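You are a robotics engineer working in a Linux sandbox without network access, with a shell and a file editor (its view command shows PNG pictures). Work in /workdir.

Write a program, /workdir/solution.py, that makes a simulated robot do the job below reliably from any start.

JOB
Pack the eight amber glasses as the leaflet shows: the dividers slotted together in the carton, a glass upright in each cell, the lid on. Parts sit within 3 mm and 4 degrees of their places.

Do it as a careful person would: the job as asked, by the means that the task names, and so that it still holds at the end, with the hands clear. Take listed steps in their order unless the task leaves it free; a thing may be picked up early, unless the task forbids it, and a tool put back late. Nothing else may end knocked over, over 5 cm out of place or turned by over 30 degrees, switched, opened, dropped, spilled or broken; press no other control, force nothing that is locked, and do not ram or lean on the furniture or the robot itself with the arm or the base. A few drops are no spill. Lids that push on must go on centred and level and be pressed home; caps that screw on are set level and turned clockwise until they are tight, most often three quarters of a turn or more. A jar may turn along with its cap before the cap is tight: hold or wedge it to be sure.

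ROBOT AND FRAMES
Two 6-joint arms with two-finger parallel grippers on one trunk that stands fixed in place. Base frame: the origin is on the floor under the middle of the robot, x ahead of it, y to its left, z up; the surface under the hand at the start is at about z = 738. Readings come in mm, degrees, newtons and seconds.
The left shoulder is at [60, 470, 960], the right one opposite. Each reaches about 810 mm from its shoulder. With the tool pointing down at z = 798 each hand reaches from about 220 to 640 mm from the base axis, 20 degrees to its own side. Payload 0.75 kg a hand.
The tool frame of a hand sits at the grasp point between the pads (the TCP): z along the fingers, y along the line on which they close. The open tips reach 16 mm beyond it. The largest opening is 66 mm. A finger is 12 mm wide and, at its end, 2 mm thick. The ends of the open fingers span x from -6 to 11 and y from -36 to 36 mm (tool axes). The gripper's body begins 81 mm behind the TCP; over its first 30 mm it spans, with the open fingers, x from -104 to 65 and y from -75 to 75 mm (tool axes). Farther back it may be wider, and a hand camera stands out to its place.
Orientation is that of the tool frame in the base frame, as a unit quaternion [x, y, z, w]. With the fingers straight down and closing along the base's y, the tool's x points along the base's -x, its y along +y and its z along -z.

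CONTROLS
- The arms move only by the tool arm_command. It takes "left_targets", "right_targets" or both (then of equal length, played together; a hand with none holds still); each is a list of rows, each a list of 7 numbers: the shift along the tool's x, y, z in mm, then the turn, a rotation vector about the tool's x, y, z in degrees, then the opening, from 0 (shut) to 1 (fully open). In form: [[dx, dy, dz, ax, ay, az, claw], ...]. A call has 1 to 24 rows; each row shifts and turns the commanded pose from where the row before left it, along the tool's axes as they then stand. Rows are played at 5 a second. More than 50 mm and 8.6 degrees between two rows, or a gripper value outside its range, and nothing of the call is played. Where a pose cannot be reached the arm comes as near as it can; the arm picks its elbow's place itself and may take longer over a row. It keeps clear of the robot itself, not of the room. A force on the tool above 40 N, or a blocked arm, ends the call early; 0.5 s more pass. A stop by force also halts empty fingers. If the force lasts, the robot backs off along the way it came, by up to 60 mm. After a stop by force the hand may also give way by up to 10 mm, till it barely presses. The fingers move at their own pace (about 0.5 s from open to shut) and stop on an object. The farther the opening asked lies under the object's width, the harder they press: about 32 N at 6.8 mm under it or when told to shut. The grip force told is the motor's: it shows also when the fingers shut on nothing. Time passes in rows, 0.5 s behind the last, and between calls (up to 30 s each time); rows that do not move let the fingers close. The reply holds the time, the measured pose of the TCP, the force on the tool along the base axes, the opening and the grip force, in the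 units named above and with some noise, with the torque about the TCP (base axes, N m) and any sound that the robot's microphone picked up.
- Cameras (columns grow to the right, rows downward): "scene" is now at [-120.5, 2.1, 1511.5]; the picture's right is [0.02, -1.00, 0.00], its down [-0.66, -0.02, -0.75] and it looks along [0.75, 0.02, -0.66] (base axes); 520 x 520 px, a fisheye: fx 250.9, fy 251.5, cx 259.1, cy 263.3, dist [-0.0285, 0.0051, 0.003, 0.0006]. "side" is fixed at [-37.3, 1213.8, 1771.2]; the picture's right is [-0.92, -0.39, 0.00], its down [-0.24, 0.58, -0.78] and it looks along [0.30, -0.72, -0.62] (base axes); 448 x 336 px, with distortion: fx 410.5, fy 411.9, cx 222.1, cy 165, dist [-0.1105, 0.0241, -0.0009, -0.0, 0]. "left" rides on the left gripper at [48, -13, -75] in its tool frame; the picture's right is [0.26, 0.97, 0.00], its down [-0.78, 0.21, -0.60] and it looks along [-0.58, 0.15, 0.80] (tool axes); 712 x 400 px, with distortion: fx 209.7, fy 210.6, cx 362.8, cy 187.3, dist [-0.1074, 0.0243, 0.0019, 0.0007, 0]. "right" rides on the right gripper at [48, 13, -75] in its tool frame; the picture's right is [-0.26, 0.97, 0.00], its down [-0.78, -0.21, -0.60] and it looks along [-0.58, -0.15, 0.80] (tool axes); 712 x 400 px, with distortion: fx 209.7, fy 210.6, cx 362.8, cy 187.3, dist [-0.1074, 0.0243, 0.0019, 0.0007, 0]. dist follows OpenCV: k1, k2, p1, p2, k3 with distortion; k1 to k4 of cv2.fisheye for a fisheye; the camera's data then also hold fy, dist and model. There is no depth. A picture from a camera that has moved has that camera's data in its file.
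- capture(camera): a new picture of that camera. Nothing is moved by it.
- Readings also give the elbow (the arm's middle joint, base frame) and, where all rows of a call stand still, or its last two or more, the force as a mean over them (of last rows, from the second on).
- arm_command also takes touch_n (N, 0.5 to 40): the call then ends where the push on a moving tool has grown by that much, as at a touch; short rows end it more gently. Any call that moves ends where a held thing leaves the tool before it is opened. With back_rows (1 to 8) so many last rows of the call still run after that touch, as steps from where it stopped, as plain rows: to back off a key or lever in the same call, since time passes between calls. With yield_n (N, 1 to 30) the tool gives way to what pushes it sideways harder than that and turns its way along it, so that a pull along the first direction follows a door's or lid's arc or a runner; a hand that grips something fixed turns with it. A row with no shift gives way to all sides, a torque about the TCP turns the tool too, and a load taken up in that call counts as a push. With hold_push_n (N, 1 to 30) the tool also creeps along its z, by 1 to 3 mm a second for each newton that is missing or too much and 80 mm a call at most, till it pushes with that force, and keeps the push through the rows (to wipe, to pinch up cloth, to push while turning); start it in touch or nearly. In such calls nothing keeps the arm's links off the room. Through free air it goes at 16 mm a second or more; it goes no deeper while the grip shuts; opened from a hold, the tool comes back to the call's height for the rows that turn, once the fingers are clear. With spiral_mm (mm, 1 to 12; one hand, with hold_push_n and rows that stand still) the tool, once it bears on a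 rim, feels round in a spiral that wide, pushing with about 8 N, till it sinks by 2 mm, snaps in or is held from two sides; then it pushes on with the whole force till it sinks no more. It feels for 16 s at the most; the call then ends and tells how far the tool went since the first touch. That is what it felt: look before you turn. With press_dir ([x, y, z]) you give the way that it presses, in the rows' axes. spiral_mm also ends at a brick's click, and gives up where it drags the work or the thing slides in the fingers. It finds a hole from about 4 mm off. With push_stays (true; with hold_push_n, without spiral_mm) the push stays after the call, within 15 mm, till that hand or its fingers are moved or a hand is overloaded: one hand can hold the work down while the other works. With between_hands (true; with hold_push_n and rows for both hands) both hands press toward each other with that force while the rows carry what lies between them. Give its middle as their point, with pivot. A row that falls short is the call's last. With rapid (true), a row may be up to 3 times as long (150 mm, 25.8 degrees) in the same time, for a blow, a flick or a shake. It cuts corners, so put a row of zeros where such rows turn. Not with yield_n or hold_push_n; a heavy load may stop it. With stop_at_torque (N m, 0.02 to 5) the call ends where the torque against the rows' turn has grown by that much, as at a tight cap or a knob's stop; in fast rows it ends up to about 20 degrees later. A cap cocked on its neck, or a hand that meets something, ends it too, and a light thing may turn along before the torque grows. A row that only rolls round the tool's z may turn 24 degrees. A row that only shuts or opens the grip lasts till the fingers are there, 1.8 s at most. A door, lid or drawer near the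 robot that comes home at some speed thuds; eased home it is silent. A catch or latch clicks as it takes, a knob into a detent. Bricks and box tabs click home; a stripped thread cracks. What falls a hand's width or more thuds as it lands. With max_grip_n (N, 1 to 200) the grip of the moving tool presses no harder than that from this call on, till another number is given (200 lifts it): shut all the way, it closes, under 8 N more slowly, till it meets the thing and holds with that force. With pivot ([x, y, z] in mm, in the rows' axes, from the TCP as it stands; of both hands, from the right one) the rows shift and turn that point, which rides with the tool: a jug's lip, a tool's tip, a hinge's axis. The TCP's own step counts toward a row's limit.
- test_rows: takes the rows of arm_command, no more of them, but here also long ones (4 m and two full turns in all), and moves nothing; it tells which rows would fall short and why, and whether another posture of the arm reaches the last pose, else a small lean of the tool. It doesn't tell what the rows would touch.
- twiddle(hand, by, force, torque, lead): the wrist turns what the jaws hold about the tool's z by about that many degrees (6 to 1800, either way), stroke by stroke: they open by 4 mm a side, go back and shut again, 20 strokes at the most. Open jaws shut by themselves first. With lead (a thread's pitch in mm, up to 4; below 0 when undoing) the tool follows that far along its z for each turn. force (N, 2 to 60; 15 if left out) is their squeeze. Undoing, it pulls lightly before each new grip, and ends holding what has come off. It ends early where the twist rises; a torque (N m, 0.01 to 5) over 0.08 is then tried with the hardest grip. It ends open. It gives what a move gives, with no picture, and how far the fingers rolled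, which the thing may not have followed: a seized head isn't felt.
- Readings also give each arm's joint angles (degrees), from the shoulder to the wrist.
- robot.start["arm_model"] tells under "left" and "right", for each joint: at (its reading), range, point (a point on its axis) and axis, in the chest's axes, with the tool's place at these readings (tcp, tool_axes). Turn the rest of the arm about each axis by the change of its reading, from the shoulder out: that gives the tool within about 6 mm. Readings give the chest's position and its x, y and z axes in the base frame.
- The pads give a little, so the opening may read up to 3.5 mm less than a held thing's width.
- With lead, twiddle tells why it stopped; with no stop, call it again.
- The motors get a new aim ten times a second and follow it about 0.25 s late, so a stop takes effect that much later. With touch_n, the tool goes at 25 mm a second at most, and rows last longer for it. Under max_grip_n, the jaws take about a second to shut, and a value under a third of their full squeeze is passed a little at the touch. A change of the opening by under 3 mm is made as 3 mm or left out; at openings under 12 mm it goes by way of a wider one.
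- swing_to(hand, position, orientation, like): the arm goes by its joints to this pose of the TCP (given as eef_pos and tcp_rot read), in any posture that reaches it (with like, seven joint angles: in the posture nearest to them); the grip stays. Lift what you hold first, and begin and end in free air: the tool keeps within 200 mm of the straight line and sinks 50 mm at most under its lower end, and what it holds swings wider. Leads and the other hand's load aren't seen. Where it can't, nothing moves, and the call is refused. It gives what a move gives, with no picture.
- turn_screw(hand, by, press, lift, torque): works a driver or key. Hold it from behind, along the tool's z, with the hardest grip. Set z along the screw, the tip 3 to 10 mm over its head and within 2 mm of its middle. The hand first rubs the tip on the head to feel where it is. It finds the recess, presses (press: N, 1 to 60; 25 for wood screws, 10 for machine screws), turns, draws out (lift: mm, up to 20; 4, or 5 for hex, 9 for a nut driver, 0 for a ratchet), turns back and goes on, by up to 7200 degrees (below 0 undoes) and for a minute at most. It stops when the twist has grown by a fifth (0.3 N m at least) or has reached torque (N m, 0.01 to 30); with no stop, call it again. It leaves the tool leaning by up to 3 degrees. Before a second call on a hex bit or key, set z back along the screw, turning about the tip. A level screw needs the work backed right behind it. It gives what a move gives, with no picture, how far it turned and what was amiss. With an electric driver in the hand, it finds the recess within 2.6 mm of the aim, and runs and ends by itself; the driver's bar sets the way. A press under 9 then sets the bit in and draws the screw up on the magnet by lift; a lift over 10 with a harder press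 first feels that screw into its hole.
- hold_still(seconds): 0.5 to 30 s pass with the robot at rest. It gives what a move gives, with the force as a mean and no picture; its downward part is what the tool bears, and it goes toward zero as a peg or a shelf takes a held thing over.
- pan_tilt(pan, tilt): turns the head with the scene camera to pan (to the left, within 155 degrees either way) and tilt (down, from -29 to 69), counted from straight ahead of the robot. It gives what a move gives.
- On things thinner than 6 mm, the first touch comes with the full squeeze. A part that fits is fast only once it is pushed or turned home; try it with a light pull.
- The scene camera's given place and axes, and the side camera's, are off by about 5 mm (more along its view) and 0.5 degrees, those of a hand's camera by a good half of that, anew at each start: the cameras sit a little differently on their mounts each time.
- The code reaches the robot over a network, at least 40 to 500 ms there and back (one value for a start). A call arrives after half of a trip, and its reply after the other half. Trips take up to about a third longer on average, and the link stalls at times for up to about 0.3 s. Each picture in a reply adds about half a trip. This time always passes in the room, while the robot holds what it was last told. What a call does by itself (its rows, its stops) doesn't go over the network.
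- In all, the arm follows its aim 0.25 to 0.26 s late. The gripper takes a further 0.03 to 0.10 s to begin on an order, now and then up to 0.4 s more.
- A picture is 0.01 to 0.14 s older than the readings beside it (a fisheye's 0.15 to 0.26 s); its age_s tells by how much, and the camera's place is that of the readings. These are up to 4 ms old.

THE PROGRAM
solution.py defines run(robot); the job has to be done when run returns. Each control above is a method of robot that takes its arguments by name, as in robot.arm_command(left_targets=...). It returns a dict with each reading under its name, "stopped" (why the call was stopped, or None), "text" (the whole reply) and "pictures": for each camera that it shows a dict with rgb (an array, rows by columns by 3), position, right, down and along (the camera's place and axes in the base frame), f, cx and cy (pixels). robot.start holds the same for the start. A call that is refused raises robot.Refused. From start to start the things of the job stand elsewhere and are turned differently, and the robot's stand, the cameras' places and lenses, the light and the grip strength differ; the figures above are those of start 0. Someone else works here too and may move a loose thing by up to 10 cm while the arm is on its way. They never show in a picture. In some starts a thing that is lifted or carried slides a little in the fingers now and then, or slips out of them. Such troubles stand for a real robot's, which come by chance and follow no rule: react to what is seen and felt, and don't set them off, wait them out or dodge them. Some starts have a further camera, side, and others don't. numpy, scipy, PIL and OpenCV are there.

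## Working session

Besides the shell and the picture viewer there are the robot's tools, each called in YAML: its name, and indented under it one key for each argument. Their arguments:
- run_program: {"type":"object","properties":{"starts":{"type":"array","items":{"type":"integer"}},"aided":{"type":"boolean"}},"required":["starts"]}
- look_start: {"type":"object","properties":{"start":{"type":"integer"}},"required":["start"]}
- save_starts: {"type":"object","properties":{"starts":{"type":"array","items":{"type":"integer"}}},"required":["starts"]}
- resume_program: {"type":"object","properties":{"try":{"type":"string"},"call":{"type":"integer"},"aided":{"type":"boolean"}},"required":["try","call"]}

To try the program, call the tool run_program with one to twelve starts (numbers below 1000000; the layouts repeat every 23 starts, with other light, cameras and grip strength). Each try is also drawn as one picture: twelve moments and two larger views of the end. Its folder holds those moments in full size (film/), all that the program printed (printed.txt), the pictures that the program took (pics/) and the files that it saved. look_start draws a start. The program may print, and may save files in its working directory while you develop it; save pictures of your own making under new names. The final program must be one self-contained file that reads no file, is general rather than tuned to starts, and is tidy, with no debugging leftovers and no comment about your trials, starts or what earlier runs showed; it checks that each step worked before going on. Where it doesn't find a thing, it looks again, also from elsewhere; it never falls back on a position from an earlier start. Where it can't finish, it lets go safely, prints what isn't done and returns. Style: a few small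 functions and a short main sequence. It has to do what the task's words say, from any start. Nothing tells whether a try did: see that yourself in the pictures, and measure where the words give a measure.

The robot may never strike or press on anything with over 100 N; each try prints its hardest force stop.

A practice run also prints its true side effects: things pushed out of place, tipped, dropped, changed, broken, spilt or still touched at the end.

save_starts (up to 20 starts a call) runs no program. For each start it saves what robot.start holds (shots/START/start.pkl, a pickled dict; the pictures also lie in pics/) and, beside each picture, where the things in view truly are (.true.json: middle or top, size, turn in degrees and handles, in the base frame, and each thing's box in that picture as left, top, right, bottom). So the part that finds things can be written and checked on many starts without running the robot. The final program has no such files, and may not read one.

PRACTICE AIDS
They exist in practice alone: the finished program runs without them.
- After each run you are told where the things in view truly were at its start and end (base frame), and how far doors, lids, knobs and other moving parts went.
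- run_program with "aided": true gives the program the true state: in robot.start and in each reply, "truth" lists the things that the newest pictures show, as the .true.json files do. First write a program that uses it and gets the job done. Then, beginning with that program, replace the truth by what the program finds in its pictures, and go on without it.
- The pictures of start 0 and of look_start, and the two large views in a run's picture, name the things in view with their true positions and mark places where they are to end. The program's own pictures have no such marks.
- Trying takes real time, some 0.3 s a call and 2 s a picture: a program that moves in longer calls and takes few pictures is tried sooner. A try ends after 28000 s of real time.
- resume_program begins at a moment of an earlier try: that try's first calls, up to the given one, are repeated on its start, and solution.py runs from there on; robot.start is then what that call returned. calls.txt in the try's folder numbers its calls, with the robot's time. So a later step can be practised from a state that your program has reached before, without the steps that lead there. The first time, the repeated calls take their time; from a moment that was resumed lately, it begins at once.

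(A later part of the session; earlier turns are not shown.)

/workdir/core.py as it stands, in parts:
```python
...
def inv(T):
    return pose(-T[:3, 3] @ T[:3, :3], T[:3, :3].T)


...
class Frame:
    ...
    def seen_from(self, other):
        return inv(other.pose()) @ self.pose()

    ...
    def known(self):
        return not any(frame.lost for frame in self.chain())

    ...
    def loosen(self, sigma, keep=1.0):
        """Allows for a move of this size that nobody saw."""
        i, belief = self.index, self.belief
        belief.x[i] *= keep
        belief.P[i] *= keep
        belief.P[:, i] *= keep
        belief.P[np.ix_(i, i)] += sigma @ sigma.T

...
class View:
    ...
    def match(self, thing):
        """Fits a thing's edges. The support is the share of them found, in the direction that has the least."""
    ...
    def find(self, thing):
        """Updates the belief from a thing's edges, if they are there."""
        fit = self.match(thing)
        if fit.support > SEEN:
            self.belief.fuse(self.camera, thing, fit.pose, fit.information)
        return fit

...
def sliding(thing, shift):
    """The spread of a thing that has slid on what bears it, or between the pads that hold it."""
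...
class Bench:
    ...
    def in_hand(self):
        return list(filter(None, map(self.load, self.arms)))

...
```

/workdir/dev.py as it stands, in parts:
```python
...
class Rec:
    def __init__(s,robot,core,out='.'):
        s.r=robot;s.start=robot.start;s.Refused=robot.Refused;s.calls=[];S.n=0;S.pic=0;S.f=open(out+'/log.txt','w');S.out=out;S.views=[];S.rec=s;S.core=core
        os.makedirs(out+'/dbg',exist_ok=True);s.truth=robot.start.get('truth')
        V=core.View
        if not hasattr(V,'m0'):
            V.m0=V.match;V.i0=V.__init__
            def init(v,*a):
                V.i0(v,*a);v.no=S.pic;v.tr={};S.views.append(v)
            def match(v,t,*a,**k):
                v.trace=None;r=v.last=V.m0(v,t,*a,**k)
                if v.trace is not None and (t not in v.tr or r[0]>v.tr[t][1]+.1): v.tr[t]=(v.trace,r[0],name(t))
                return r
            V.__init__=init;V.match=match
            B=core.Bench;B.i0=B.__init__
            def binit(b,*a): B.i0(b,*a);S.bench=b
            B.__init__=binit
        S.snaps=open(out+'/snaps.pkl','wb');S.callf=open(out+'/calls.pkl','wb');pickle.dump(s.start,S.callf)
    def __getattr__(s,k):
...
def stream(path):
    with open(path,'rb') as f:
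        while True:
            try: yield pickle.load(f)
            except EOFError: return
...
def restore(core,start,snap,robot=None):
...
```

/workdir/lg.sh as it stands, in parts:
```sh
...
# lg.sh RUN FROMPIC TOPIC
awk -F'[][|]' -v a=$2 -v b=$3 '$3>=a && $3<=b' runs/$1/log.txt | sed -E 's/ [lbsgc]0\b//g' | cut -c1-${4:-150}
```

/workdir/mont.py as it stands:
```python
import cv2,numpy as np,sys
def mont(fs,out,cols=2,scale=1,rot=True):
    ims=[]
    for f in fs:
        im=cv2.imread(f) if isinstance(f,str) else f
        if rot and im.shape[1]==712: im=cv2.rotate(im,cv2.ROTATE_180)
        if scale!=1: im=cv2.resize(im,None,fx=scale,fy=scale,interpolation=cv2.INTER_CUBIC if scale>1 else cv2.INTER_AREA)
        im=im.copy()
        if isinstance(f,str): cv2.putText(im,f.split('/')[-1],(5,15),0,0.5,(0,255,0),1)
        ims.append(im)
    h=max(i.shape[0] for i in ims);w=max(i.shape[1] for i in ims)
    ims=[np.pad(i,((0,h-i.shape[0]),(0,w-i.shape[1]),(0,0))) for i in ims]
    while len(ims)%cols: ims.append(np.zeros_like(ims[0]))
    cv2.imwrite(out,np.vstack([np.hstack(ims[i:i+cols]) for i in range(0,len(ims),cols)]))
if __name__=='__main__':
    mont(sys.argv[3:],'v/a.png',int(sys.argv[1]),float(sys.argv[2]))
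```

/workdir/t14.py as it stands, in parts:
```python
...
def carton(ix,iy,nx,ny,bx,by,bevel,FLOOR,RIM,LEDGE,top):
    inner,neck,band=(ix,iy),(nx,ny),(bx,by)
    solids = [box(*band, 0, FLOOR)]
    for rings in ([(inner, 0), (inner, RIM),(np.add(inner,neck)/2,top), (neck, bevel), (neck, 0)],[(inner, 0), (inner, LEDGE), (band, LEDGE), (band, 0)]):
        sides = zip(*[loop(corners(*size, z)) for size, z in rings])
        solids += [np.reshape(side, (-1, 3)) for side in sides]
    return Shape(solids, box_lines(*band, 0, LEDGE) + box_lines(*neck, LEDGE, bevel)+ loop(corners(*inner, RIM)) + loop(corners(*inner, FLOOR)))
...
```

run_program:
  starts: [207,208,209,210,211,212,213,214,215,216,217,218]
  aided: true

```text
start 207: the program ran to its end; ended at 1025 s after 474 calls; force stops 0; side effects: none; picture: runs/021_start207/film.png
truly, at the start (base frame, mm): glassware carton middle [524.0, -47.0, 762.0], turned 43.0 degrees; long divider middle [499.0, -314.0, 766.0], turned -7.0 degrees; short divider middle [510.0, -219.0, 766.0], turned -7.0 degrees; short divider middle [507.0, -251.0, 766.0], turned -7.0 degrees; short divider middle [503.0, -282.0, 766.0], turned -7.0 degrees; amber glass middle [485.0, 138.0, 772.0], turned 116.0 degrees; amber glass middle [330.0, 23.0, 772.0], turned -141.0 degrees; amber glass middle [607.0, 210.0, 772.0], turned -29.0 degrees; amber glass middle [745.0, 312.0, 772.0], turned 116.0 degrees; amber glass middle [626.0, 137.0, 772.0], turned -178.0 degrees; amber glass middle [489.0, 318.0, 772.0], turned -159.0 degrees; amber glass middle [398.0, 318.0, 772.0], turned 17.0 degrees; amber glass middle [635.0, 302.0, 772.0], turned -64.0 degrees; carton lid middle [499.0, -464.0, 777.0],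 turned -178.0 degrees; letter o block middle [449.0, 618.0, 761.0], turned -93.0 degrees; letter f block middle [447.0, 538.0, 761.0], turned -94.0 degrees
truly, at the end (base frame, mm): glassware carton middle [322.0, -56.0, 762.0], turned 90.0 degrees; long divider middle [322.0, -56.0, 762.0], turned 90.0 degrees; short divider middle [322.0, -56.0, 762.0], turned 0.0 degrees; short divider middle [322.0, 4.0, 762.0], turned -1.0 degrees; short divider middle [321.0, -116.0, 762.0], turned 0.0 degrees; amber glass middle [352.0, -26.0, 776.0], turned 116.0 degrees; amber glass middle [351.0, 34.0, 776.0], turned -141.0 degrees; amber glass middle [292.0, -147.0, 776.0], turned -45.0 degrees; amber glass middle [816.0, 299.0, 772.0], turned 115.0 degrees; amber glass middle [351.0, -86.0, 776.0], turned -179.0 degrees; amber glass middle [291.0, -86.0, 776.0], turned 156.0 degrees; amber glass middle [292.0, -26.0, 776.0], turned 5.0 degrees; amber glass middle [351.0, -146.0, 776.0], turned -79.0 degrees; carton lid middle [499.0, -464.0, 777.0], turned -178.0 degrees; arrow block middle [446.0, 458.0, 761.0], turned -87.0 degrees; letter f block middle [447.0, 538.0, 761.0], turned -94.0 degrees
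Trying again: a part is not where it should be.
Trying again: no arm can reach a part or its place.
Trying again: no arm can reach a part or its place.
Trying again: no arm can reach a part or its place.
Trying again: no arm can reach a part or its place.
Stopping: no arm can reach a part or its place.
Not done: the glasses, the lid.

start 208: the program ran to its end; ended at 1274 s after 440 calls; force stops 0; side effects: none; picture: runs/021_start208/film.png
truly, at the start (base frame, mm): glassware carton middle [423.0, -113.0, 767.0], turned 30.0 degrees; long divider middle [614.0, -373.0, 771.0], turned -2.0 degrees; short divider middle [617.0, -277.0, 771.0], turned -2.0 degrees; short divider middle [616.0, -309.0, 771.0], turned -2.0 degrees; short divider middle [615.0, -341.0, 771.0], turned -2.0 degrees; amber glass middle [647.0, -51.0, 777.0], turned -177.0 degrees; amber glass middle [643.0, 296.0, 777.0], turned 158.0 degrees; amber glass middle [615.0, 123.0, 777.0], turned -139.0 degrees; amber glass middle [466.0, 239.0, 777.0], turned 114.0 degrees; amber glass middle [394.0, 149.0, 777.0], turned -8.0 degrees; amber glass middle [447.0, 77.0, 777.0], turned -177.0 degrees; amber glass middle [616.0, -149.0, 777.0], turned -52.0 degrees; amber glass middle [579.0, 234.0, 777.0], turned 1.0 degrees; carton lid middle [687.0, -498.0, 782.0], turned -2.0 degrees; arrow block middle [465.0, 367.0, 766.0], turned -82.0 degrees; letter f block middle [461.0, 447.0, 766.0], turned -90.0 degrees
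truly, at the end (base frame, mm): glassware carton middle [424.0, -113.0, 767.0], turned 30.0 degrees; long divider middle [425.0, -113.0, 767.0], turned 30.0 degrees; short divider middle [477.0, -84.0, 767.0], turned 121.0 degrees; short divider middle [373.0, -143.0, 767.0], turned 121.0 degrees; short divider middle [425.0, -113.0, 767.0], turned 120.0 degrees; amber glass middle [668.0, -227.0, 757.0], turned -179.0 degrees; amber glass middle [466.0, -125.0, 781.0], turned 172.0 degrees; amber glass middle [516.0, -95.0, 781.0], turned 171.0 degrees; amber glass middle [435.0, -72.0, 781.0], turned 145.0 degrees; amber glass middle [383.0, -102.0, 781.0], turned 22.0 degrees; amber glass middle [362.0, -184.0, 781.0], turned 120.0 degrees; amber glass middle [485.0, -42.0, 781.0], turned 11.0 degrees; amber glass middle [413.0, -153.0, 781.0], turned 31.0 degrees; carton lid middle [687.0, -498.0, 782.0], turned -2.0 degrees; letter f block middle [461.0, 447.0, 766.0], turned -90.0 degrees; letter o block middle [457.0, 527.0, 766.0], turned -88.0 degrees
Trying again: a part is not where it should be.
Trying again: the right arm was stopped: stopped in row 7 (right hand): the held thing left the tool; the commanded pose is now the measured one.
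Trying again: no arm can reach a part or its place.
Trying again: no arm can reach a part or its place.
Trying again: no arm can reach a part or its place.
Trying again: no arm can reach a part or its place.
Stopping: no arm can reach a part or its place.
Not done: the glasses, the lid.

start 209: the program ran to its end; ended at 1083 s after 494 calls; force stops 0; side effects: none; picture: runs/021_start209/film.png
truly, at the start (base frame, mm): glassware carton middle [382.0, -92.0, 770.0], turned -3.0 degrees; long divider middle [498.0, -323.0, 774.0], turned -2.0 degrees; short divider middle [502.0, -227.0, 774.0], turned -2.0 degrees; short divider middle [500.0, -259.0, 774.0], turned -2.0 degrees; short divider middle [499.0, -291.0, 774.0], turned -2.0 degrees; amber glass middle [604.0, 301.0, 780.0], turned -55.0 degrees; amber glass middle [619.0, -76.0, 780.0], turned -179.0 degrees; amber glass middle [364.0, 395.0, 780.0], turned 148.0 degrees; amber glass middle [363.0, 252.0, 780.0], turned -138.0 degrees; amber glass middle [650.0, 215.0, 780.0], turned -85.0 degrees; amber glass middle [545.0, 68.0, 780.0], turned -156.0 degrees; amber glass middle [287.0, 88.0, 780.0], turned 105.0 degrees; amber glass middle [521.0, 258.0, 780.0], turned -25.0 degrees; carton lid middle [553.0, -520.0, 785.0], turned -48.0 degrees; slotted block middle [500.0, -275.0, 751.0], turned -2.0 degrees; arrow block middle [457.0, 453.0, 769.0], turned -90.0 degrees
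truly, at the end (base frame, mm): glassware carton middle [383.0, -93.0, 770.0], turned -4.0 degrees; long divider middle [383.0, -93.0, 770.0], turned -4.0 degrees; short divider middle [383.0, -93.0, 770.0], turned 87.0 degrees; short divider middle [443.0, -97.0, 770.0], turned 87.0 degrees; short divider middle [323.0, -89.0, 770.0], turned 87.0 degrees; amber glass middle [410.0, -125.0, 784.0], turned -44.0 degrees; amber glass middle [290.0, -117.0, 784.0], turned 101.0 degrees; amber glass middle [295.0, -57.0, 784.0], turned 99.0 degrees; amber glass middle [355.0, -63.0, 784.0], turned -141.0 degrees; amber glass middle [350.0, -122.0, 784.0], turned -119.0 degrees; amber glass middle [470.0, -128.0, 784.0], turned -130.0 degrees; amber glass middle [415.0, -66.0, 784.0], turned 72.0 degrees; amber glass middle [473.0, -69.0, 784.0], turned 1.0 degrees; carton lid middle [384.0, -93.0, 813.0], turned -4.0 degrees; arrow block middle [457.0, 453.0, 769.0], turned -90.0 degrees; letter f block middle [463.0, 533.0, 769.0], turned -97.0 degrees
Trying again: a part is not where it should be.
The glasses are packed.

start 210: the program ran to its end; ended at 1200 s after 517 calls; force stops 0; side effects: none; picture: runs/021_start210/film.png
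truly, at the start (base frame, mm): glassware carton middle [500.0, -50.0, 766.0], turned -96.0 degrees; long divider middle [502.0, -376.0, 770.0], turned -3.0 degrees; short divider middle [507.0, -281.0, 770.0], turned -3.0 degrees; short divider middle [505.0, -313.0, 770.0], turned -3.0 degrees; short divider middle [504.0, -344.0, 770.0], turned -3.0 degrees; amber glass middle [614.0, -43.0, 776.0], turned 88.0 degrees; amber glass middle [540.0, 186.0, 776.0], turned 125.0 degrees; amber glass middle [663.0, 25.0, 776.0], turned 81.0 degrees; amber glass middle [664.0, 142.0, 776.0], turned -92.0 degrees; amber glass middle [673.0, -170.0, 776.0], turned 138.0 degrees; amber glass middle [424.0, 369.0, 776.0], turned -74.0 degrees; amber glass middle [372.0, -110.0, 776.0], turned 108.0 degrees; amber glass middle [566.0, 293.0, 776.0], turned 29.0 degrees; carton lid middle [539.0, -564.0, 781.0], turned -82.0 degrees; slotted block middle [504.0, -329.0, 747.0], turned -3.0 degrees
truly, at the end (base frame, mm): glassware carton middle [317.0, -55.0, 766.0], turned -90.0 degrees; long divider middle [317.0, -56.0, 766.0], turned 90.0 degrees; short divider middle [317.0, -56.0, 766.0], turned 0.0 degrees; short divider middle [317.0, 4.0, 766.0], turned 0.0 degrees; short divider middle [316.0, -116.0, 766.0], turned 0.0 degrees; amber glass middle [289.0, -85.0, 780.0], turned 12.0 degrees; amber glass middle [348.0, -145.0, 780.0], turned 65.0 degrees; amber glass middle [663.0, 25.0, 776.0], turned 81.0 degrees; amber glass middle [348.0, -86.0, 780.0], turned -107.0 degrees; amber glass middle [347.0, -25.0, 780.0], turned 78.0 degrees; amber glass middle [287.0, -26.0, 780.0], turned -102.0 degrees; amber glass middle [347.0, 35.0, 780.0], turned 63.0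 degrees; amber glass middle [287.0, -145.0, 780.0], turned 14.0 degrees; carton lid middle [539.0, -564.0, 781.0], turned -82.0 degrees; arrow block middle [508.0, 413.0, 765.0], turned -92.0 degrees; letter f block middle [517.0, 493.0, 765.0], turned -99.0 degrees
Trying again: no arm can reach a part or its place.
Trying again: no arm can reach a part or its place.
Trying again: no arm can reach a part or its place.
Trying again: no arm can reach a part or its place.
Stopping: no arm can reach a part or its place.
Not done: the glasses, the lid.

start 211: the program ran to its end; ended at 995 s after 461 calls; force stops 0; side effects: none; picture: runs/021_start211/film.png
truly, at the start (base frame, mm): glassware carton middle [494.0, 40.0, 762.0], turned -84.0 degrees; long divider middle [526.0, -219.0, 766.0], turned 7.0 degrees; short divider middle [514.0, -124.0, 766.0], turned 7.0 degrees; short divider middle [518.0, -156.0, 766.0], turned 7.0 degrees; short divider middle [522.0, -187.0, 766.0], turned 7.0 degrees; amber glass middle [314.0, 296.0, 772.0], turned 63.0 degrees; amber glass middle [491.0, 232.0, 772.0], turned -10.0 degrees; amber glass middle [615.0, 430.0, 772.0], turned 128.0 degrees; amber glass middle [624.0, 172.0, 772.0], turned 174.0 degrees; amber glass middle [292.0, 45.0, 772.0], turned -80.0 degrees; amber glass middle [343.0, 449.0, 772.0], turned -117.0 degrees; amber glass middle [605.0, 334.0, 772.0], turned 22.0 degrees; amber glass middle [615.0, 65.0, 772.0], turned -93.0 degrees; carton lid middle [606.0, -359.0, 777.0], turned 32.0 degrees; slotted block middle [520.0, -172.0, 743.0], turned 7.0 degrees
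truly, at the end (base frame, mm): glassware carton middle [308.0, -57.0, 762.0], turned -90.0 degrees; long divider middle [308.0, -57.0, 762.0], turned 90.0 degrees; short divider middle [308.0, -117.0, 762.0], turned 0.0 degrees; short divider middle [308.0, 3.0, 762.0], turned 0.0 degrees; short divider middle [308.0, -57.0, 762.0], turned 0.0 degrees; amber glass middle [286.0, 175.0, 752.0], turned 156.0 degrees; amber glass middle [338.0, -27.0, 776.0], turned -25.0 degrees; amber glass middle [338.0, 32.0, 776.0], turned 68.0 degrees; amber glass middle [337.0, -147.0, 776.0], turned 143.0 degrees; amber glass middle [278.0, -88.0, 776.0], turned -110.0 degrees; amber glass middle [278.0, -27.0, 776.0], turned -162.0 degrees; amber glass middle [277.0, -147.0, 776.0], turned -23.0 degrees; amber glass middle [338.0, -89.0, 776.0], turned -109.0 degrees; carton lid middle [606.0, -359.0, 777.0], turned 32.0 degrees; arrow block middle [389.0, 532.0, 761.0], turned -79.0 degrees; letter f block middle [380.0, 611.0, 761.0], turned -87.0 degrees
Trying again: a part is not where it should be.
Trying again: the left arm was stopped: stopped in row 5 (left hand): the held thing left the tool; the commanded pose is now the measured one.
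Trying again: a part is not where it should be.
Trying again: a part is not where it should be.
Trying again: no arm can reach a part or its place.
Trying again: no arm can reach a part or its place.
Stopping: no arm can reach a part or its place.
Not done: the glasses, the lid.

start 212: the program ran to its end; ended at 1025 s after 486 calls; force stops 0; side effects: none; picture: runs/021_start212/film.png
truly, at the start (base frame, mm): glassware carton middle [553.0, -176.0, 762.0], turned 8.0 degrees; long divider middle [538.0, -429.0, 766.0], turned -1.0 degrees; short divider middle [540.0, -333.0, 766.0], turned -1.0 degrees; short divider middle [539.0, -365.0, 766.0], turned -1.0 degrees; short divider middle [538.0, -397.0, 766.0], turned -1.0 degrees; amber glass middle [422.0, 1.0, 772.0], turned 150.0 degrees; amber glass middle [317.0, 33.0, 772.0], turned -153.0 degrees; amber glass middle [425.0, 197.0, 772.0], turned 92.0 degrees; amber glass middle [552.0, 46.0, 772.0], turned -18.0 degrees; amber glass middle [568.0, 152.0, 772.0], turned 104.0 degrees; amber glass middle [654.0, 190.0, 772.0], turned 153.0 degrees; amber glass middle [644.0, 47.0, 772.0], turned 160.0 degrees; amber glass middle [728.0, 244.0, 772.0], turned 85.0 degrees; carton lid middle [521.0, -595.0, 777.0], turned 37.0 degrees; arrow block middle [485.0, 330.0, 761.0], turned -87.0 degrees; letter f block middle [488.0, 410.0, 761.0], turned -95.0 degrees
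truly, at the end (base frame, mm): glassware carton middle [390.0, -106.0, 762.0], turned -15.0 degrees; long divider middle [390.0, -106.0, 762.0], turned -16.0 degrees; short divider middle [390.0, -106.0, 762.0], turned 75.0 degrees; short divider middle [448.0, -123.0, 762.0], turned 74.0 degrees; short divider middle [333.0, -90.0, 762.0], turned 75.0 degrees; amber glass middle [311.0, -54.0, 776.0], turned -149.0 degrees; amber glass middle [485.0, -101.0, 776.0], turned 176.0 degrees; amber glass middle [369.0, -69.0, 776.0], turned 47.0 degrees; amber glass middle [352.0, -127.0, 776.0], turned -32.0 degrees; amber glass middle [427.0, -85.0, 776.0], turned 74.0 degrees; amber glass middle [294.0, -110.0, 776.0], turned 109.0 degrees; amber glass middle [409.0, -144.0, 776.0], turned 131.0 degrees; amber glass middle [469.0, -159.0, 776.0], turned 71.0 degrees; carton lid middle [390.0, -105.0, 805.0], turned -15.0 degrees; letter f block middle [488.0, 410.0, 761.0], turned -95.0 degrees; letter o block middle [490.0, 490.0, 761.0], turned -93.0 degrees
The glasses are packed.

start 213: the program ran to its end; ended at 388 s after 196 calls; force stops 3, the hardest at 43 N; side effects: cell short1 is still touched; picture: runs/021_start213/film.png
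truly, at the start (base frame, mm): glassware carton middle [483.0, -11.0, 773.0], turned -90.0 degrees; long divider middle [471.0, -288.0, 777.0], turned -2.0 degrees; short divider middle [474.0, -192.0, 777.0], turned -2.0 degrees; short divider middle [473.0, -224.0, 777.0], turned -2.0 degrees; short divider middle [472.0, -256.0, 777.0], turned -2.0 degrees; amber glass middle [339.0, -54.0, 783.0], turned 68.0 degrees; amber glass middle [706.0, 318.0, 783.0], turned -124.0 degrees; amber glass middle [322.0, 263.0, 783.0], turned -78.0 degrees; amber glass middle [454.0, 160.0, 783.0], turned -13.0 degrees; amber glass middle [575.0, 191.0, 783.0], turned 39.0 degrees; amber glass middle [678.0, 126.0, 783.0], turned 31.0 degrees; amber glass middle [607.0, -36.0, 783.0], turned -52.0 degrees; amber glass middle [386.0, 335.0, 783.0], turned -33.0 degrees; carton lid middle [529.0, -468.0, 788.0], turned -153.0 degrees; slotted block middle [472.0, -240.0, 754.0], turned -2.0 degrees; arrow block middle [430.0, 489.0, 772.0], turned -85.0 degrees
truly, at the end (base frame, mm): glassware carton middle [319.0, -41.0, 773.0], turned -89.0 degrees; long divider middle [289.0, -43.0, 749.0], turned 91.0 degrees; short divider middle [320.0, -289.0, 769.0], turned -1.0 degrees; short divider middle [473.0, -226.0, 777.0], turned -2.0 degrees; short divider middle [472.0, -258.0, 777.0], turned -2.0 degrees; amber glass middle [337.0, 162.0, 783.0], turned 83.0 degrees; amber glass middle [706.0, 318.0, 783.0], turned -124.0 degrees; amber glass middle [322.0, 263.0, 783.0], turned -78.0 degrees; amber glass middle [454.0, 160.0, 783.0], turned -13.0 degrees; amber glass middle [575.0, 191.0, 783.0], turned 39.0 degrees; amber glass middle [678.0, 126.0, 783.0],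 turned 31.0 degrees; amber glass middle [607.0, -36.0, 783.0], turned -52.0 degrees; amber glass middle [386.0, 335.0, 783.0], turned -33.0 degrees; carton lid middle [529.0, -468.0, 788.0], turned -153.0 degrees; slotted block middle [472.0, -242.0, 754.0], turned -2.0 degrees; arrow block middle [430.0, 489.0, 772.0], turned -85.0 degrees
Trying again: a part keeps catching on its way in.
Trying again: no arm can reach a part or its place.
Trying again: no arm can reach a part or its place.
Trying again: no arm can reach a part or its place.
Stopping: no arm can reach a part or its place.
Not done: the short dividers, the glasses, the lid.

start 214: the program ran to its end; ended at 1045 s after 458 calls; force stops 0; side effects: none; picture: runs/021_start214/film.png
truly, at the start (base frame, mm): glassware carton middle [380.0, -138.0, 779.0], turned 101.0 degrees; long divider middle [603.0, -229.0, 783.0], turned 33.0 degrees; short divider middle [552.0, -148.0, 783.0], turned 33.0 degrees; short divider middle [569.0, -175.0, 783.0], turned 33.0 degrees; short divider middle [586.0, -202.0, 783.0], turned 33.0 degrees; amber glass middle [512.0, 309.0, 789.0], turned -158.0 degrees; amber glass middle [493.0, 157.0, 789.0], turned 71.0 degrees; amber glass middle [535.0, 235.0, 789.0], turned 83.0 degrees; amber glass middle [275.0, 217.0, 789.0], turned 149.0 degrees; amber glass middle [577.0, 164.0, 789.0], turned -90.0 degrees; amber glass middle [442.0, 61.0, 789.0], turned -59.0 degrees; amber glass middle [675.0, 250.0, 789.0], turned 81.0 degrees; amber glass middle [559.0, -8.0, 789.0], turned -5.0 degrees; carton lid middle [476.0, -450.0, 794.0], turned 9.0 degrees; slotted block middle [577.0, -188.0, 760.0], turned 33.0 degrees
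truly, at the end (base frame, mm): glassware carton middle [379.0, -136.0, 779.0], turned 101.0 degrees; long divider middle [380.0, -136.0, 779.0], turned 101.0 degrees; short divider middle [379.0, -135.0, 779.0], turned 11.0 degrees; short divider middle [391.0, -195.0, 779.0], turned 11.0 degrees; short divider middle [369.0, -76.0, 779.0], turned 11.0 degrees; amber glass middle [549.0, 380.0, 768.0], turned 162.0 degrees; amber glass middle [354.0, -170.0, 793.0], turned -8.0 degrees; amber glass middle [344.0, -113.0, 793.0], turned 102.0 degrees; amber glass middle [367.0, -230.0, 793.0], turned -20.0 degrees; amber glass middle [403.0, -100.0, 793.0], turned -110.0 degrees; amber glass middle [391.0, -43.0, 793.0], turned -59.0 degrees; amber glass middle [415.0, -158.0, 793.0], turned 77.0 degrees; amber glass middle [427.0, -219.0, 793.0], turned -84.0 degrees; carton lid middle [476.0, -450.0, 794.0], turned 9.0 degrees; arrow block middle [391.0, 502.0, 778.0], turned -81.0 degrees; letter f block middle [385.0, 582.0, 778.0], turned -89.0 degrees
Trying again: the left arm was stopped: stopped in row 6 (left hand): the held thing left the tool; the commanded pose is now the measured one.
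Trying again: no arm can reach a part or its place.
Trying again: no arm can reach a part or its place.
Trying again: no arm can reach a part or its place.
Stopping: no arm can reach a part or its place.
Not done: the glasses, the lid.

start 215: the program ran to its end; ended at 1759 s after 745 calls; force stops 0; side effects: none; picture: runs/021_start215/film.png
truly, at the start (base frame, mm): glassware carton middle [473.0, 14.0, 767.0], turned 1.0 degrees; long divider middle [546.0, -257.0, 771.0], turned 1.0 degrees; short divider middle [545.0, -161.0, 771.0], turned 1.0 degrees; short divider middle [545.0, -193.0, 771.0], turned 1.0 degrees; short divider middle [546.0, -225.0, 771.0], turned 1.0 degrees; amber glass middle [335.0, 381.0, 777.0], turned 77.0 degrees; amber glass middle [358.0, 251.0, 777.0], turned -149.0 degrees; amber glass middle [458.0, 170.0, 777.0], turned -74.0 degrees; amber glass middle [647.0, 126.0, 777.0], turned -4.0 degrees; amber glass middle [640.0, 310.0, 777.0], turned 77.0 degrees; amber glass middle [582.0, 228.0, 777.0], turned -179.0 degrees; amber glass middle [519.0, 316.0, 777.0], turned -166.0 degrees; amber glass middle [555.0, 166.0, 777.0], turned 87.0 degrees; carton lid middle [576.0, -408.0, 782.0], turned 174.0 degrees; slotted block middle [545.0, -209.0, 748.0], turned 1.0 degrees
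truly, at the end (base frame, mm): glassware carton middle [313.0, -58.0, 767.0], turned 89.0 degrees; long divider middle [312.0, -57.0, 767.0], turned 90.0 degrees; short divider middle [313.0, 3.0, 767.0], turned -1.0 degrees; short divider middle [311.0, -116.0, 767.0], turned 0.0 degrees; short divider middle [312.0, -57.0, 767.0], turned 0.0 degrees; amber glass middle [284.0, 32.0, 781.0], turned 47.0 degrees; amber glass middle [282.0, -27.0, 781.0], turned -164.0 degrees; amber glass middle [343.0, -28.0, 781.0], turned -88.0 degrees; amber glass middle [340.0, -148.0, 781.0], turned -17.0 degrees; amber glass middle [342.0, -89.0, 781.0], turned 32.0 degrees; amber glass middle [282.0, -149.0, 781.0], turned -150.0 degrees; amber glass middle [343.0, 31.0, 781.0], turned 152.0 degrees; amber glass middle [283.0, -87.0, 781.0], turned 57.0 degrees; carton lid middle [312.0, -57.0, 810.0], turned -91.0 degrees; arrow block middle [504.0, 507.0, 766.0], turned -90.0 degrees; letter f block middle [509.0, 586.0, 766.0], turned -97.0 degrees
Trying again: a part is not where it should be.
The glasses are packed.

start 216: the program ran to its end; ended at 1132 s after 484 calls; force stops 1, the hardest at 40 N; side effects: none; picture: runs/021_start216/film.png
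truly, at the start (base frame, mm): glassware carton middle [581.0, -108.0, 776.0], turned -168.0 degrees; long divider middle [547.0, -328.0, 780.0], turned 2.0 degrees; short divider middle [544.0, -232.0, 780.0], turned 2.0 degrees; short divider middle [545.0, -264.0, 780.0], turned 2.0 degrees; short divider middle [546.0, -296.0, 780.0], turned 2.0 degrees; amber glass middle [425.0, 359.0, 787.0], turned 17.0 degrees; amber glass middle [504.0, 123.0, 787.0], turned -37.0 degrees; amber glass middle [722.0, 292.0, 787.0], turned -125.0 degrees; amber glass middle [552.0, 26.0, 787.0], turned -91.0 degrees; amber glass middle [565.0, 282.0, 787.0], turned -154.0 degrees; amber glass middle [627.0, 194.0, 787.0], turned -118.0 degrees; amber glass middle [645.0, 105.0, 787.0], turned 88.0 degrees; amber glass middle [324.0, 72.0, 787.0], turned 50.0 degrees; carton lid middle [468.0, -527.0, 791.0], turned 52.0 degrees; arrow block middle [448.0, 445.0, 775.0], turned -83.0 degrees
truly, at the end (base frame, mm): glassware carton middle [310.0, -109.0, 776.0], turned -89.0 degrees; long divider middle [311.0, -109.0, 776.0], turned 92.0 degrees; short divider middle [309.0, -49.0, 776.0], turned 0.0 degrees; short divider middle [312.0, -169.0, 776.0], turned 2.0 degrees; short divider middle [310.0, -110.0, 776.0], turned 1.0 degrees; amber glass middle [281.0, -141.0, 791.0], turned -56.0 degrees; amber glass middle [281.0, -201.0, 791.0], turned -21.0 degrees; amber glass middle [716.0, 127.0, 766.0], turned -16.0 degrees; amber glass middle [343.0, -199.0, 791.0], turned -150.0 degrees; amber glass middle [339.0, -19.0, 791.0], turned 162.0 degrees; amber glass middle [341.0, -139.0, 791.0], turned -146.0 degrees; amber glass middle [279.0, -79.0, 791.0],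 turned 89.0 degrees; amber glass middle [339.0, -79.0, 791.0], turned 36.0 degrees; carton lid middle [468.0, -527.0, 791.0], turned 52.0 degrees; arrow block middle [448.0, 445.0, 775.0], turned -83.0 degrees; letter f block middle [445.0, 525.0, 775.0], turned -91.0 degrees
Trying again: the left arm was stopped: stopped in row 8 (left hand): the held thing left the tool; the commanded pose is now the measured one.
Trying again: the left arm was stopped: stopped in row 13 (left hand): the force on the tool passed its limit at 40 N (the readings are from after the stop); the commanded pose is now the measured one.
Trying again: no arm can reach a part or its place.
Trying again: no arm can reach a part or its place.
Trying again: no arm can reach a part or its place.
Stopping: no arm can reach a part or its place.
Not done: the glasses, the lid.

start 217: the program ran to its end; ended at 1112 s after 534 calls; force stops 0; side effects: none; picture: runs/021_start217/film.png
truly, at the start (base frame, mm): glassware carton middle [431.0, -88.0, 771.0], turned -8.0 degrees; long divider middle [525.0, -335.0, 775.0], turned 4.0 degrees; short divider middle [519.0, -239.0, 775.0], turned 4.0 degrees; short divider middle [521.0, -271.0, 775.0], turned 4.0 degrees; short divider middle [523.0, -303.0, 775.0], turned 4.0 degrees; amber glass middle [638.0, 45.0, 781.0], turned -18.0 degrees; amber glass middle [567.0, 139.0, 781.0], turned -140.0 degrees; amber glass middle [467.0, 160.0, 781.0], turned -82.0 degrees; amber glass middle [493.0, 84.0, 781.0], turned 128.0 degrees; amber glass middle [583.0, 239.0, 781.0], turned 19.0 degrees; amber glass middle [655.0, 166.0, 781.0], turned 133.0 degrees; amber glass middle [644.0, -95.0, 781.0], turned 95.0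 degrees; amber glass middle [406.0, 313.0, 781.0], turned -14.0 degrees; carton lid middle [619.0, -504.0, 786.0], turned -158.0 degrees; slotted block middle [522.0, -287.0, 752.0], turned 4.0 degrees
truly, at the end (base frame, mm): glassware carton middle [310.0, -56.0, 771.0], turned 90.0 degrees; long divider middle [310.0, -56.0, 771.0], turned 90.0 degrees; short divider middle [310.0, -56.0, 771.0], turned 0.0 degrees; short divider middle [309.0, 4.0, 771.0], turned 0.0 degrees; short divider middle [310.0, -116.0, 771.0], turned 0.0 degrees; amber glass middle [340.0, -87.0, 785.0], turned -33.0 degrees; amber glass middle [340.0, -26.0, 785.0], turned -155.0 degrees; amber glass middle [280.0, -86.0, 785.0], turned -97.0 degrees; amber glass middle [280.0, -148.0, 785.0], turned 128.0 degrees; amber glass middle [340.0, 34.0, 785.0], turned -12.0 degrees; amber glass middle [339.0, -146.0, 785.0], turned 101.0 degrees; amber glass middle [279.0, 34.0, 785.0], turned 59.0 degrees; amber glass middle [279.0, -27.0, 785.0], turned -37.0 degrees; carton lid middle [311.0, -55.0, 814.0], turned -90.0 degrees; arrow block middle [477.0, 426.0, 770.0], turned -85.0 degrees; letter f block middle [476.0, 506.0, 770.0], turned -92.0 degrees
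The glasses are packed.

start 218: the program ran to its end; ended at 1004 s after 488 calls; force stops 0; side effects: none; picture: runs/021_start218/film.png
truly, at the start (base frame, mm): glassware carton middle [425.0, -46.0, 772.0], turned 103.0 degrees; long divider middle [577.0, -366.0, 776.0], turned -3.0 degrees; short divider middle [582.0, -271.0, 776.0], turned -3.0 degrees; short divider middle [581.0, -303.0, 776.0], turned -3.0 degrees; short divider middle [579.0, -335.0, 776.0], turned -3.0 degrees; amber glass middle [575.0, -194.0, 782.0], turned 30.0 degrees; amber glass middle [455.0, 175.0, 782.0], turned -48.0 degrees; amber glass middle [332.0, 297.0, 782.0], turned 172.0 degrees; amber glass middle [531.0, 133.0, 782.0], turned -6.0 degrees; amber glass middle [612.0, 299.0, 782.0], turned 22.0 degrees; amber glass middle [291.0, 170.0, 782.0], turned 10.0 degrees; amber glass middle [603.0, -44.0, 782.0], turned 50.0 degrees; amber glass middle [533.0, 214.0, 782.0], turned 52.0 degrees; carton lid middle [487.0, -571.0, 787.0], turned -76.0 degrees; arrow block middle [394.0, 401.0, 771.0], turned -79.0 degrees; letter u block middle [503.0, 414.0, 771.0], turned -88.0 degrees
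truly, at the end (base frame, mm): glassware carton middle [313.0, -59.0, 772.0], turned 90.0 degrees; long divider middle [313.0, -59.0, 772.0], turned 90.0 degrees; short divider middle [313.0, 2.0, 772.0], turned 0.0 degrees; short divider middle [313.0, -119.0, 772.0], turned 0.0 degrees; short divider middle [313.0, -59.0, 772.0], turned -1.0 degrees; amber glass middle [342.0, 30.0, 786.0], turned 60.0 degrees; amber glass middle [343.0, -91.0, 786.0], turned -79.0 degrees; amber glass middle [282.0, 31.0, 786.0], turned 156.0 degrees; amber glass middle [283.0, -149.0, 786.0], turned 9.0 degrees; amber glass middle [344.0, -150.0, 786.0], turned 22.0 degrees; amber glass middle [282.0, -29.0, 786.0], turned 9.0 degrees; amber glass middle [343.0, -28.0, 786.0], turned -41.0 degrees; amber glass middle [283.0, -89.0, 786.0], turned 37.0 degrees; carton lid middle [313.0, -58.0, 815.0], turned 90.0 degrees; letter f block middle [385.0, 480.0, 771.0], turned -86.0 degrees; arrow block middle [394.0, 401.0, 771.0], turned -79.0 degrees
The glasses are packed.
```

```bash
cd /workdir && grep -n "CARRY" runs/021_start213/log.txt | cut -c1-120; awk '/CARRY long/{f=1} f' runs/021_start213/log.txt | sed -E 's/ [lbsgc]0\b//g' | cut -c1-200 | sed -n '12,52p'
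```

```text
17:[16|6] == CARRY glass left cost 1.0 slant 10 [342.7 -56] [340 160.]
31:[34|12] == CARRY carton right cost 1.3 slant 0 [483.3 -12.8] [315 -45.]
45:[57|19] == CARRY long right cost 1.3 slant 0 [467.8 -290.3] [314.8 -45.9]
69:[102|36] == CARRY short right cost 2.4 slant 10 [470.4 -193.7] [314.2 -44.3]
111:[174|66] == CARRY short right cost .5 slant 8 [317.1 -40.6] [310 -290.]
117:[182|68] == CARRY short right cost .5 slant 8 [310 -287.2] [310 -350.]
123:[190|70] == CARRY short right cost .5 slant 8 [314.9 -347.7] [310 -290.]
[78|27]  see carton 78/54 e409,319,322 b77 long 44/39 e100,78,89 [.1 0 -.8 .1 0 .1]
[78|27] offset [-.6 -.1 46.7 -.1 -.1 -.1]
[81|29]  see carton 75/50 e408,326,321 b61 long 51/46 e103,60,80 [.1 -.1 1.2 0 -.4 -.1]
[81|29] offset [-.4 -1.2 13.7 .1 -.4 -.3]
[83|29]  settle [0 -2.1 .4] [-.3 .6 -.6]
[84|29] down [.4 .4 -.4 0 -.3 -.1]
[90|31]  see c58 c60 b66 long 31/43 e126,93,108 [-.5 -.7 -.2 -1.2 -.1 -.1] s77
[90|31] END [-.1 -.3 -.2 -1.2 -.1 -.2] TRUE [-2 1 -0.] 0
[94|32]  see carton 50 e160,123 long 35 e48,42 [-.2 -.3 0 0 0 .1]
[96|33]  see carton 49 e237,191 long 20 e40,29 [0 0 0 .1 0 0]
[99|34]  see carton 61 e268,210 long 34 e51,54 [0 .2 0 .1 0 .1]
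[101|35]  see carton 51 e170,134 long 34 e51,61 [-.1 0 0 0 0 0]
[101|35] INSPECT l[.6 0]-.0=[2 -1.]0
[102|36] == CARRY short right cost 2.4 slant 10 [470.4 -193.7] [314.2 -44.3]
[105|37]  see l78 block 51 e52,37 [0 0 0 0 0 -0.] s40 s37 short 24 e32,12 [-.1 0 0 -.1 0 -.2]
[107|38]  see l78 block 40 e48,34 [0 0 0 0 0 -0.] s45 s49 short 35 e38,12 [.6 0 0 .1 0 .2]
[109|38]  settle [-.9 -.8 1.7] [-.9 -.6 -1.1]
[109|38] at [1.1 -.6 1 .1 -.1 -.1]
[110|38] grip 2.7
[116|40]  see carton 39/76 e475,379,377 long 37/31 e97,70,78 [-.2 .1 -.1 0 .1 -.1] short 34/37 e46,31,34 [.3 -.8 .1 -.1 -.6 -.1] g91
[116|40] offset [-.4 0 145.7 -.1 -.8 -.3]
[119|40]  settle [2.3 -1.2 -1.1] [.1 .7 -.6]
[121|42]  see carton 40/74 e527,418,418 long 48/33 e126,96,99 [-.2 0 -.1 0 0 0] short 16/26 e13,7,5 [-.6 0 -.1 0 .5 0] g91
[121|42] offset [-.6 .5 60.1 -.2 .6 .1]
[124|44]  see carton 42/74 e551,436,437 long 60/29 e140,107,108 [-.1 0 0 .1 0 .1] short SLID 39/9 e11,12,6 [-1.2 3.2 12.5 -2.2 -8.6 .3] g89
[124|44] offset [-2.2 2.2 56.2 -2.2 -8.1 .1]
[126|44]  settle [-.1 .4 -.2]
[128|46]  see carton 67/75 e569,451,452 long 50/23 e123,95,95 [-.1 .1 0 0 0 0] short SLID 68/4 e15,15,15 [-1.7 -2.2 3.5 -2.7 -3.2 0] g89
[128|46] offset [-1.7 -2 64.2 -2.7 -3.2 -.1]
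[129|46]  settle [0 .7 -.4]
[131|48]  see carton 69/74 e653,522,522 long 44/32 e101,80,81 [0 -.1 -.1 .1 0 0] short 67/3 e25,17,14 [3.2 .1 2.1 0 -3.4 .1] g89
[131|48] offset [1.2 .6 62.6 .2 -3.1 .1]
[132|48]  settle [.1 .6 -1.2]
[134|50]  see carton 73/76 e695,557,554 long 46/27 e104,80,81 [0 .3 0 -.2 0 0] short 66/5 e26,17,22 [1.4 0 .6 0 -1.4 0] g90
[134|50] offset [1.7 .2 60.7 .1 -1.3 -.1]
[136|50]  settle [1.7 .1 .3] [-.2 -.4 .6]
[138|52]  see carton 63/75 e621,497,496 long SLID 7/14 e-36,-16,-16 [0 0 0 0 0 0.] short 44/6 e13,4,6 [.9 -.1 -.4 -.1 .6 0] g89
[138|52] offset [.3 -.5 61 -.2 .7 -.2]
[141|54]  see carton 64/75 e627,497,497 long SLID 14/8 e-33,-7,-7 [0 0 0 0 0 0.] short 40/7 e8,5,7 [.1 -.2 -.5 -.3 -.5 .3] g90
[141|54] offset [1 .1 56 .2 -.4 0]
[145|54]  settle [-.3 -.9 .6] [.1 -.8 -.2] [-.2 -.5 -.1]
```

```bash
cd /workdir && cat sh.py | head -20; python3 sh.py 021_start213 2 180 60 540 330 2 41 42 43 44 2>&1 | tail -1
```

```text
"""sh.py RUN cols x0 y0 x1 y1 scale pics... : crops of raw pictures (hand pictures turned upright)."""
import sys,dev,cv2
from mont import mont
d='runs/'+sys.argv[1];cols,x0,y0,x1,y1=map(int,sys.argv[2:7]);k=float(sys.argv[7]);want=list(map(int,sys.argv[8:]));ims={}
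for sn in dev.stream(d+'/snaps.pkl'):
    if sn[0] in want:
        im=dev.picture(sn[3],sn[2])['rgb'][...,::-1]
        im=im[150:420,90:470] if sn[2]=='scene' else im[::-1,::-1][y0:y1,x0:x1]
        im=cv2.resize(im,None,fx=k,fy=k,interpolation=cv2.INTER_CUBIC);cv2.putText(im,str(sn[0]),(5,18),0,.6,(0,255,0),1);ims[sn[0]]=im
    if len(ims)==len(want): break
mont([ims[w] for w in want if w in ims],'v/a.png',cols,1,False)
```

View /workdir/v/a.png

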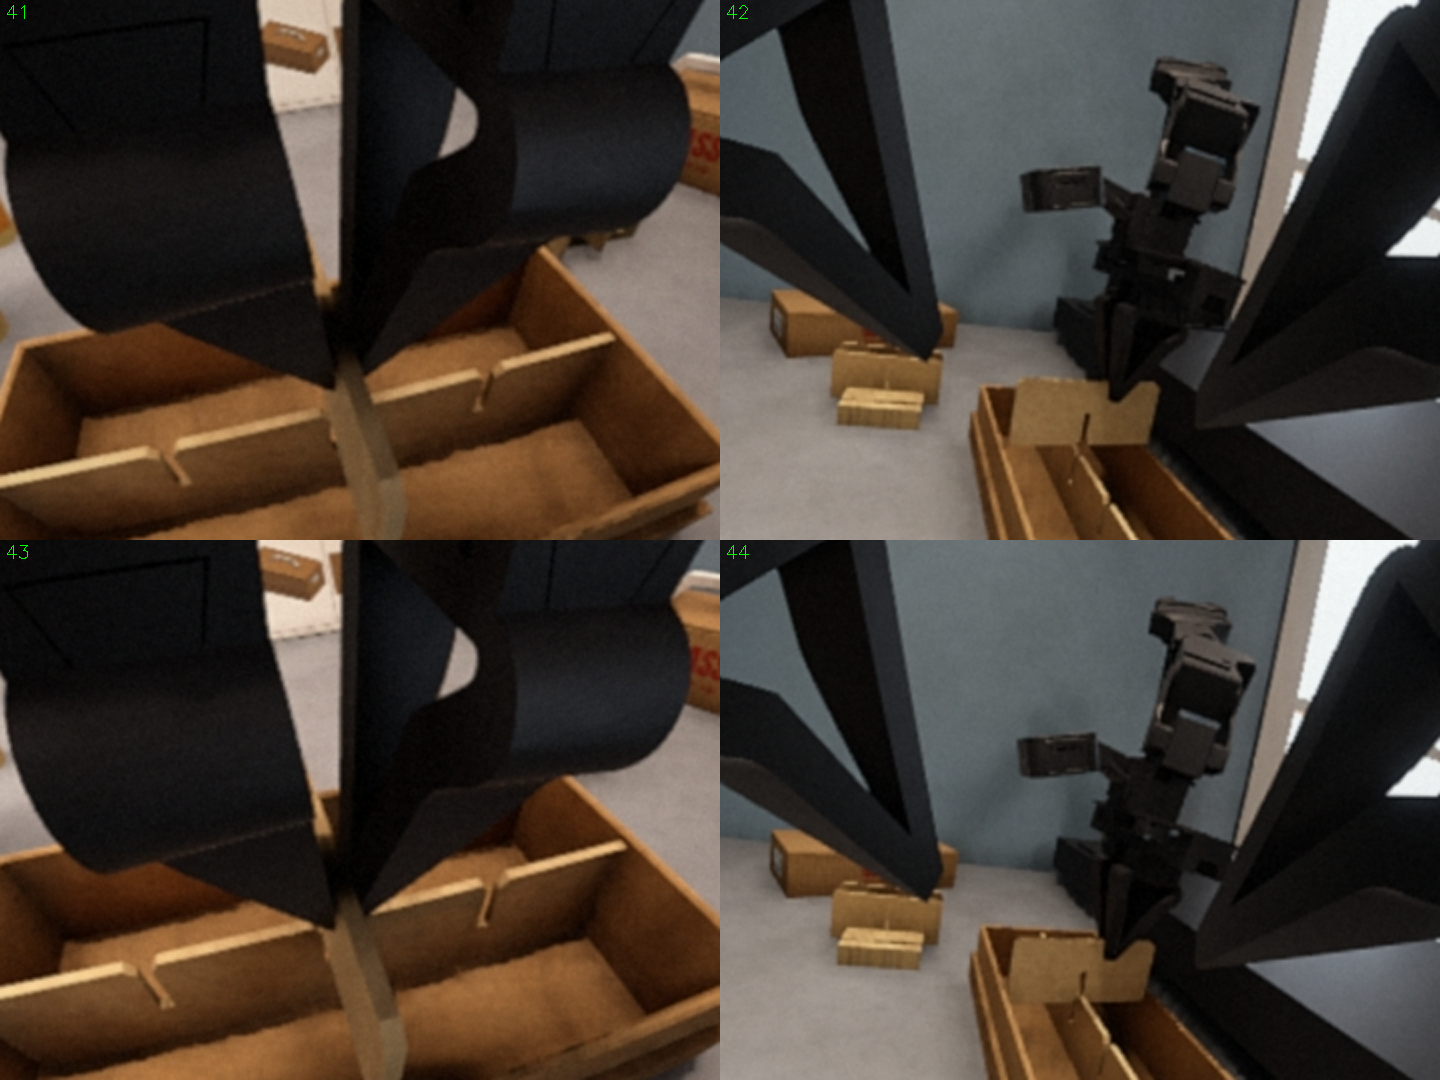

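```bash
cd /workdir && cat > ov.py <<'E'
"""ov.py RUN NAME scale pics... : the believed outline (before the look) and the hits of a plain match, cropped round the thing."""
import sys,dev,cv2,core
from core import *
from mont import mont
d='runs/'+sys.argv[1];k=float(sys.argv[3]);want=list(map(int,sys.argv[4:]));ims=[];st=next(dev.stream(d+'/calls.pkl'))
for sn in dev.stream(d+'/snaps.pkl'):
    if sn[0] in want:
        b,v=dev.restore(core,st,sn);t=b.in_hand()[0] if sys.argv[2]=='held' else eval('b.'+sys.argv[2])
        if t is not b.carton and b.carton.known(): v.find(b.carton)
        t.loosen(sliding(t,.8));f=v.match(t);px,h=v.trace;print(sn[0],round(f.support,2),round(f.evidence,1),six(inv(t.seen_from(v.camera))@f.pose))
        im=cv2.resize(v.lens['rgb'][...,::-1],None,fx=k,fy=k,interpolation=cv2.INTER_CUBIC);P=(px+.5)*k
        for p,w in zip(P,h): im[int(p[1])-1:int(p[1])+1,int(p[0])-1:int(p[0])+1]=(0,255,0) if w>.4 else (255,255,0) if w>.12 else (255,0,255)
        c=(P.min(0)+P.max(0))/2;ims.append(cv2.getRectSubPix(im,(440,440),tuple(map(float,c)))[::-1,::-1])
    if len(ims)==len(want): break
mont(ims,'v/a.png',min(len(ims),3),1,False)
E
export OPENBLAS_NUM_THREADS=1; python3 ov.py 021_start213 held 4 39 41 43 40 42 44
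```

```text
39 0.33 15.5 [ 0.7 -1.1 -2.5  0.2 -0.3 -0.2]
40 0.42 32.3 [ 2.   0.8  0.6  1.4 -0.2  0.3]
41 0.18 3.6 [-0.4 -0.2 -1.9  0.1  1.8 -0.1]
42 0.26 9.0 [-1.1 -0.1 -0.3 -0.1  1.1 -0. ]
43 0.17 6.2 [ 0.8 -0.1 -1.1  0.2 -0.3 -0. ]
44 0.28 6.3 [-0.1  0.3  0.7  0.3  0.4  0.1]
```

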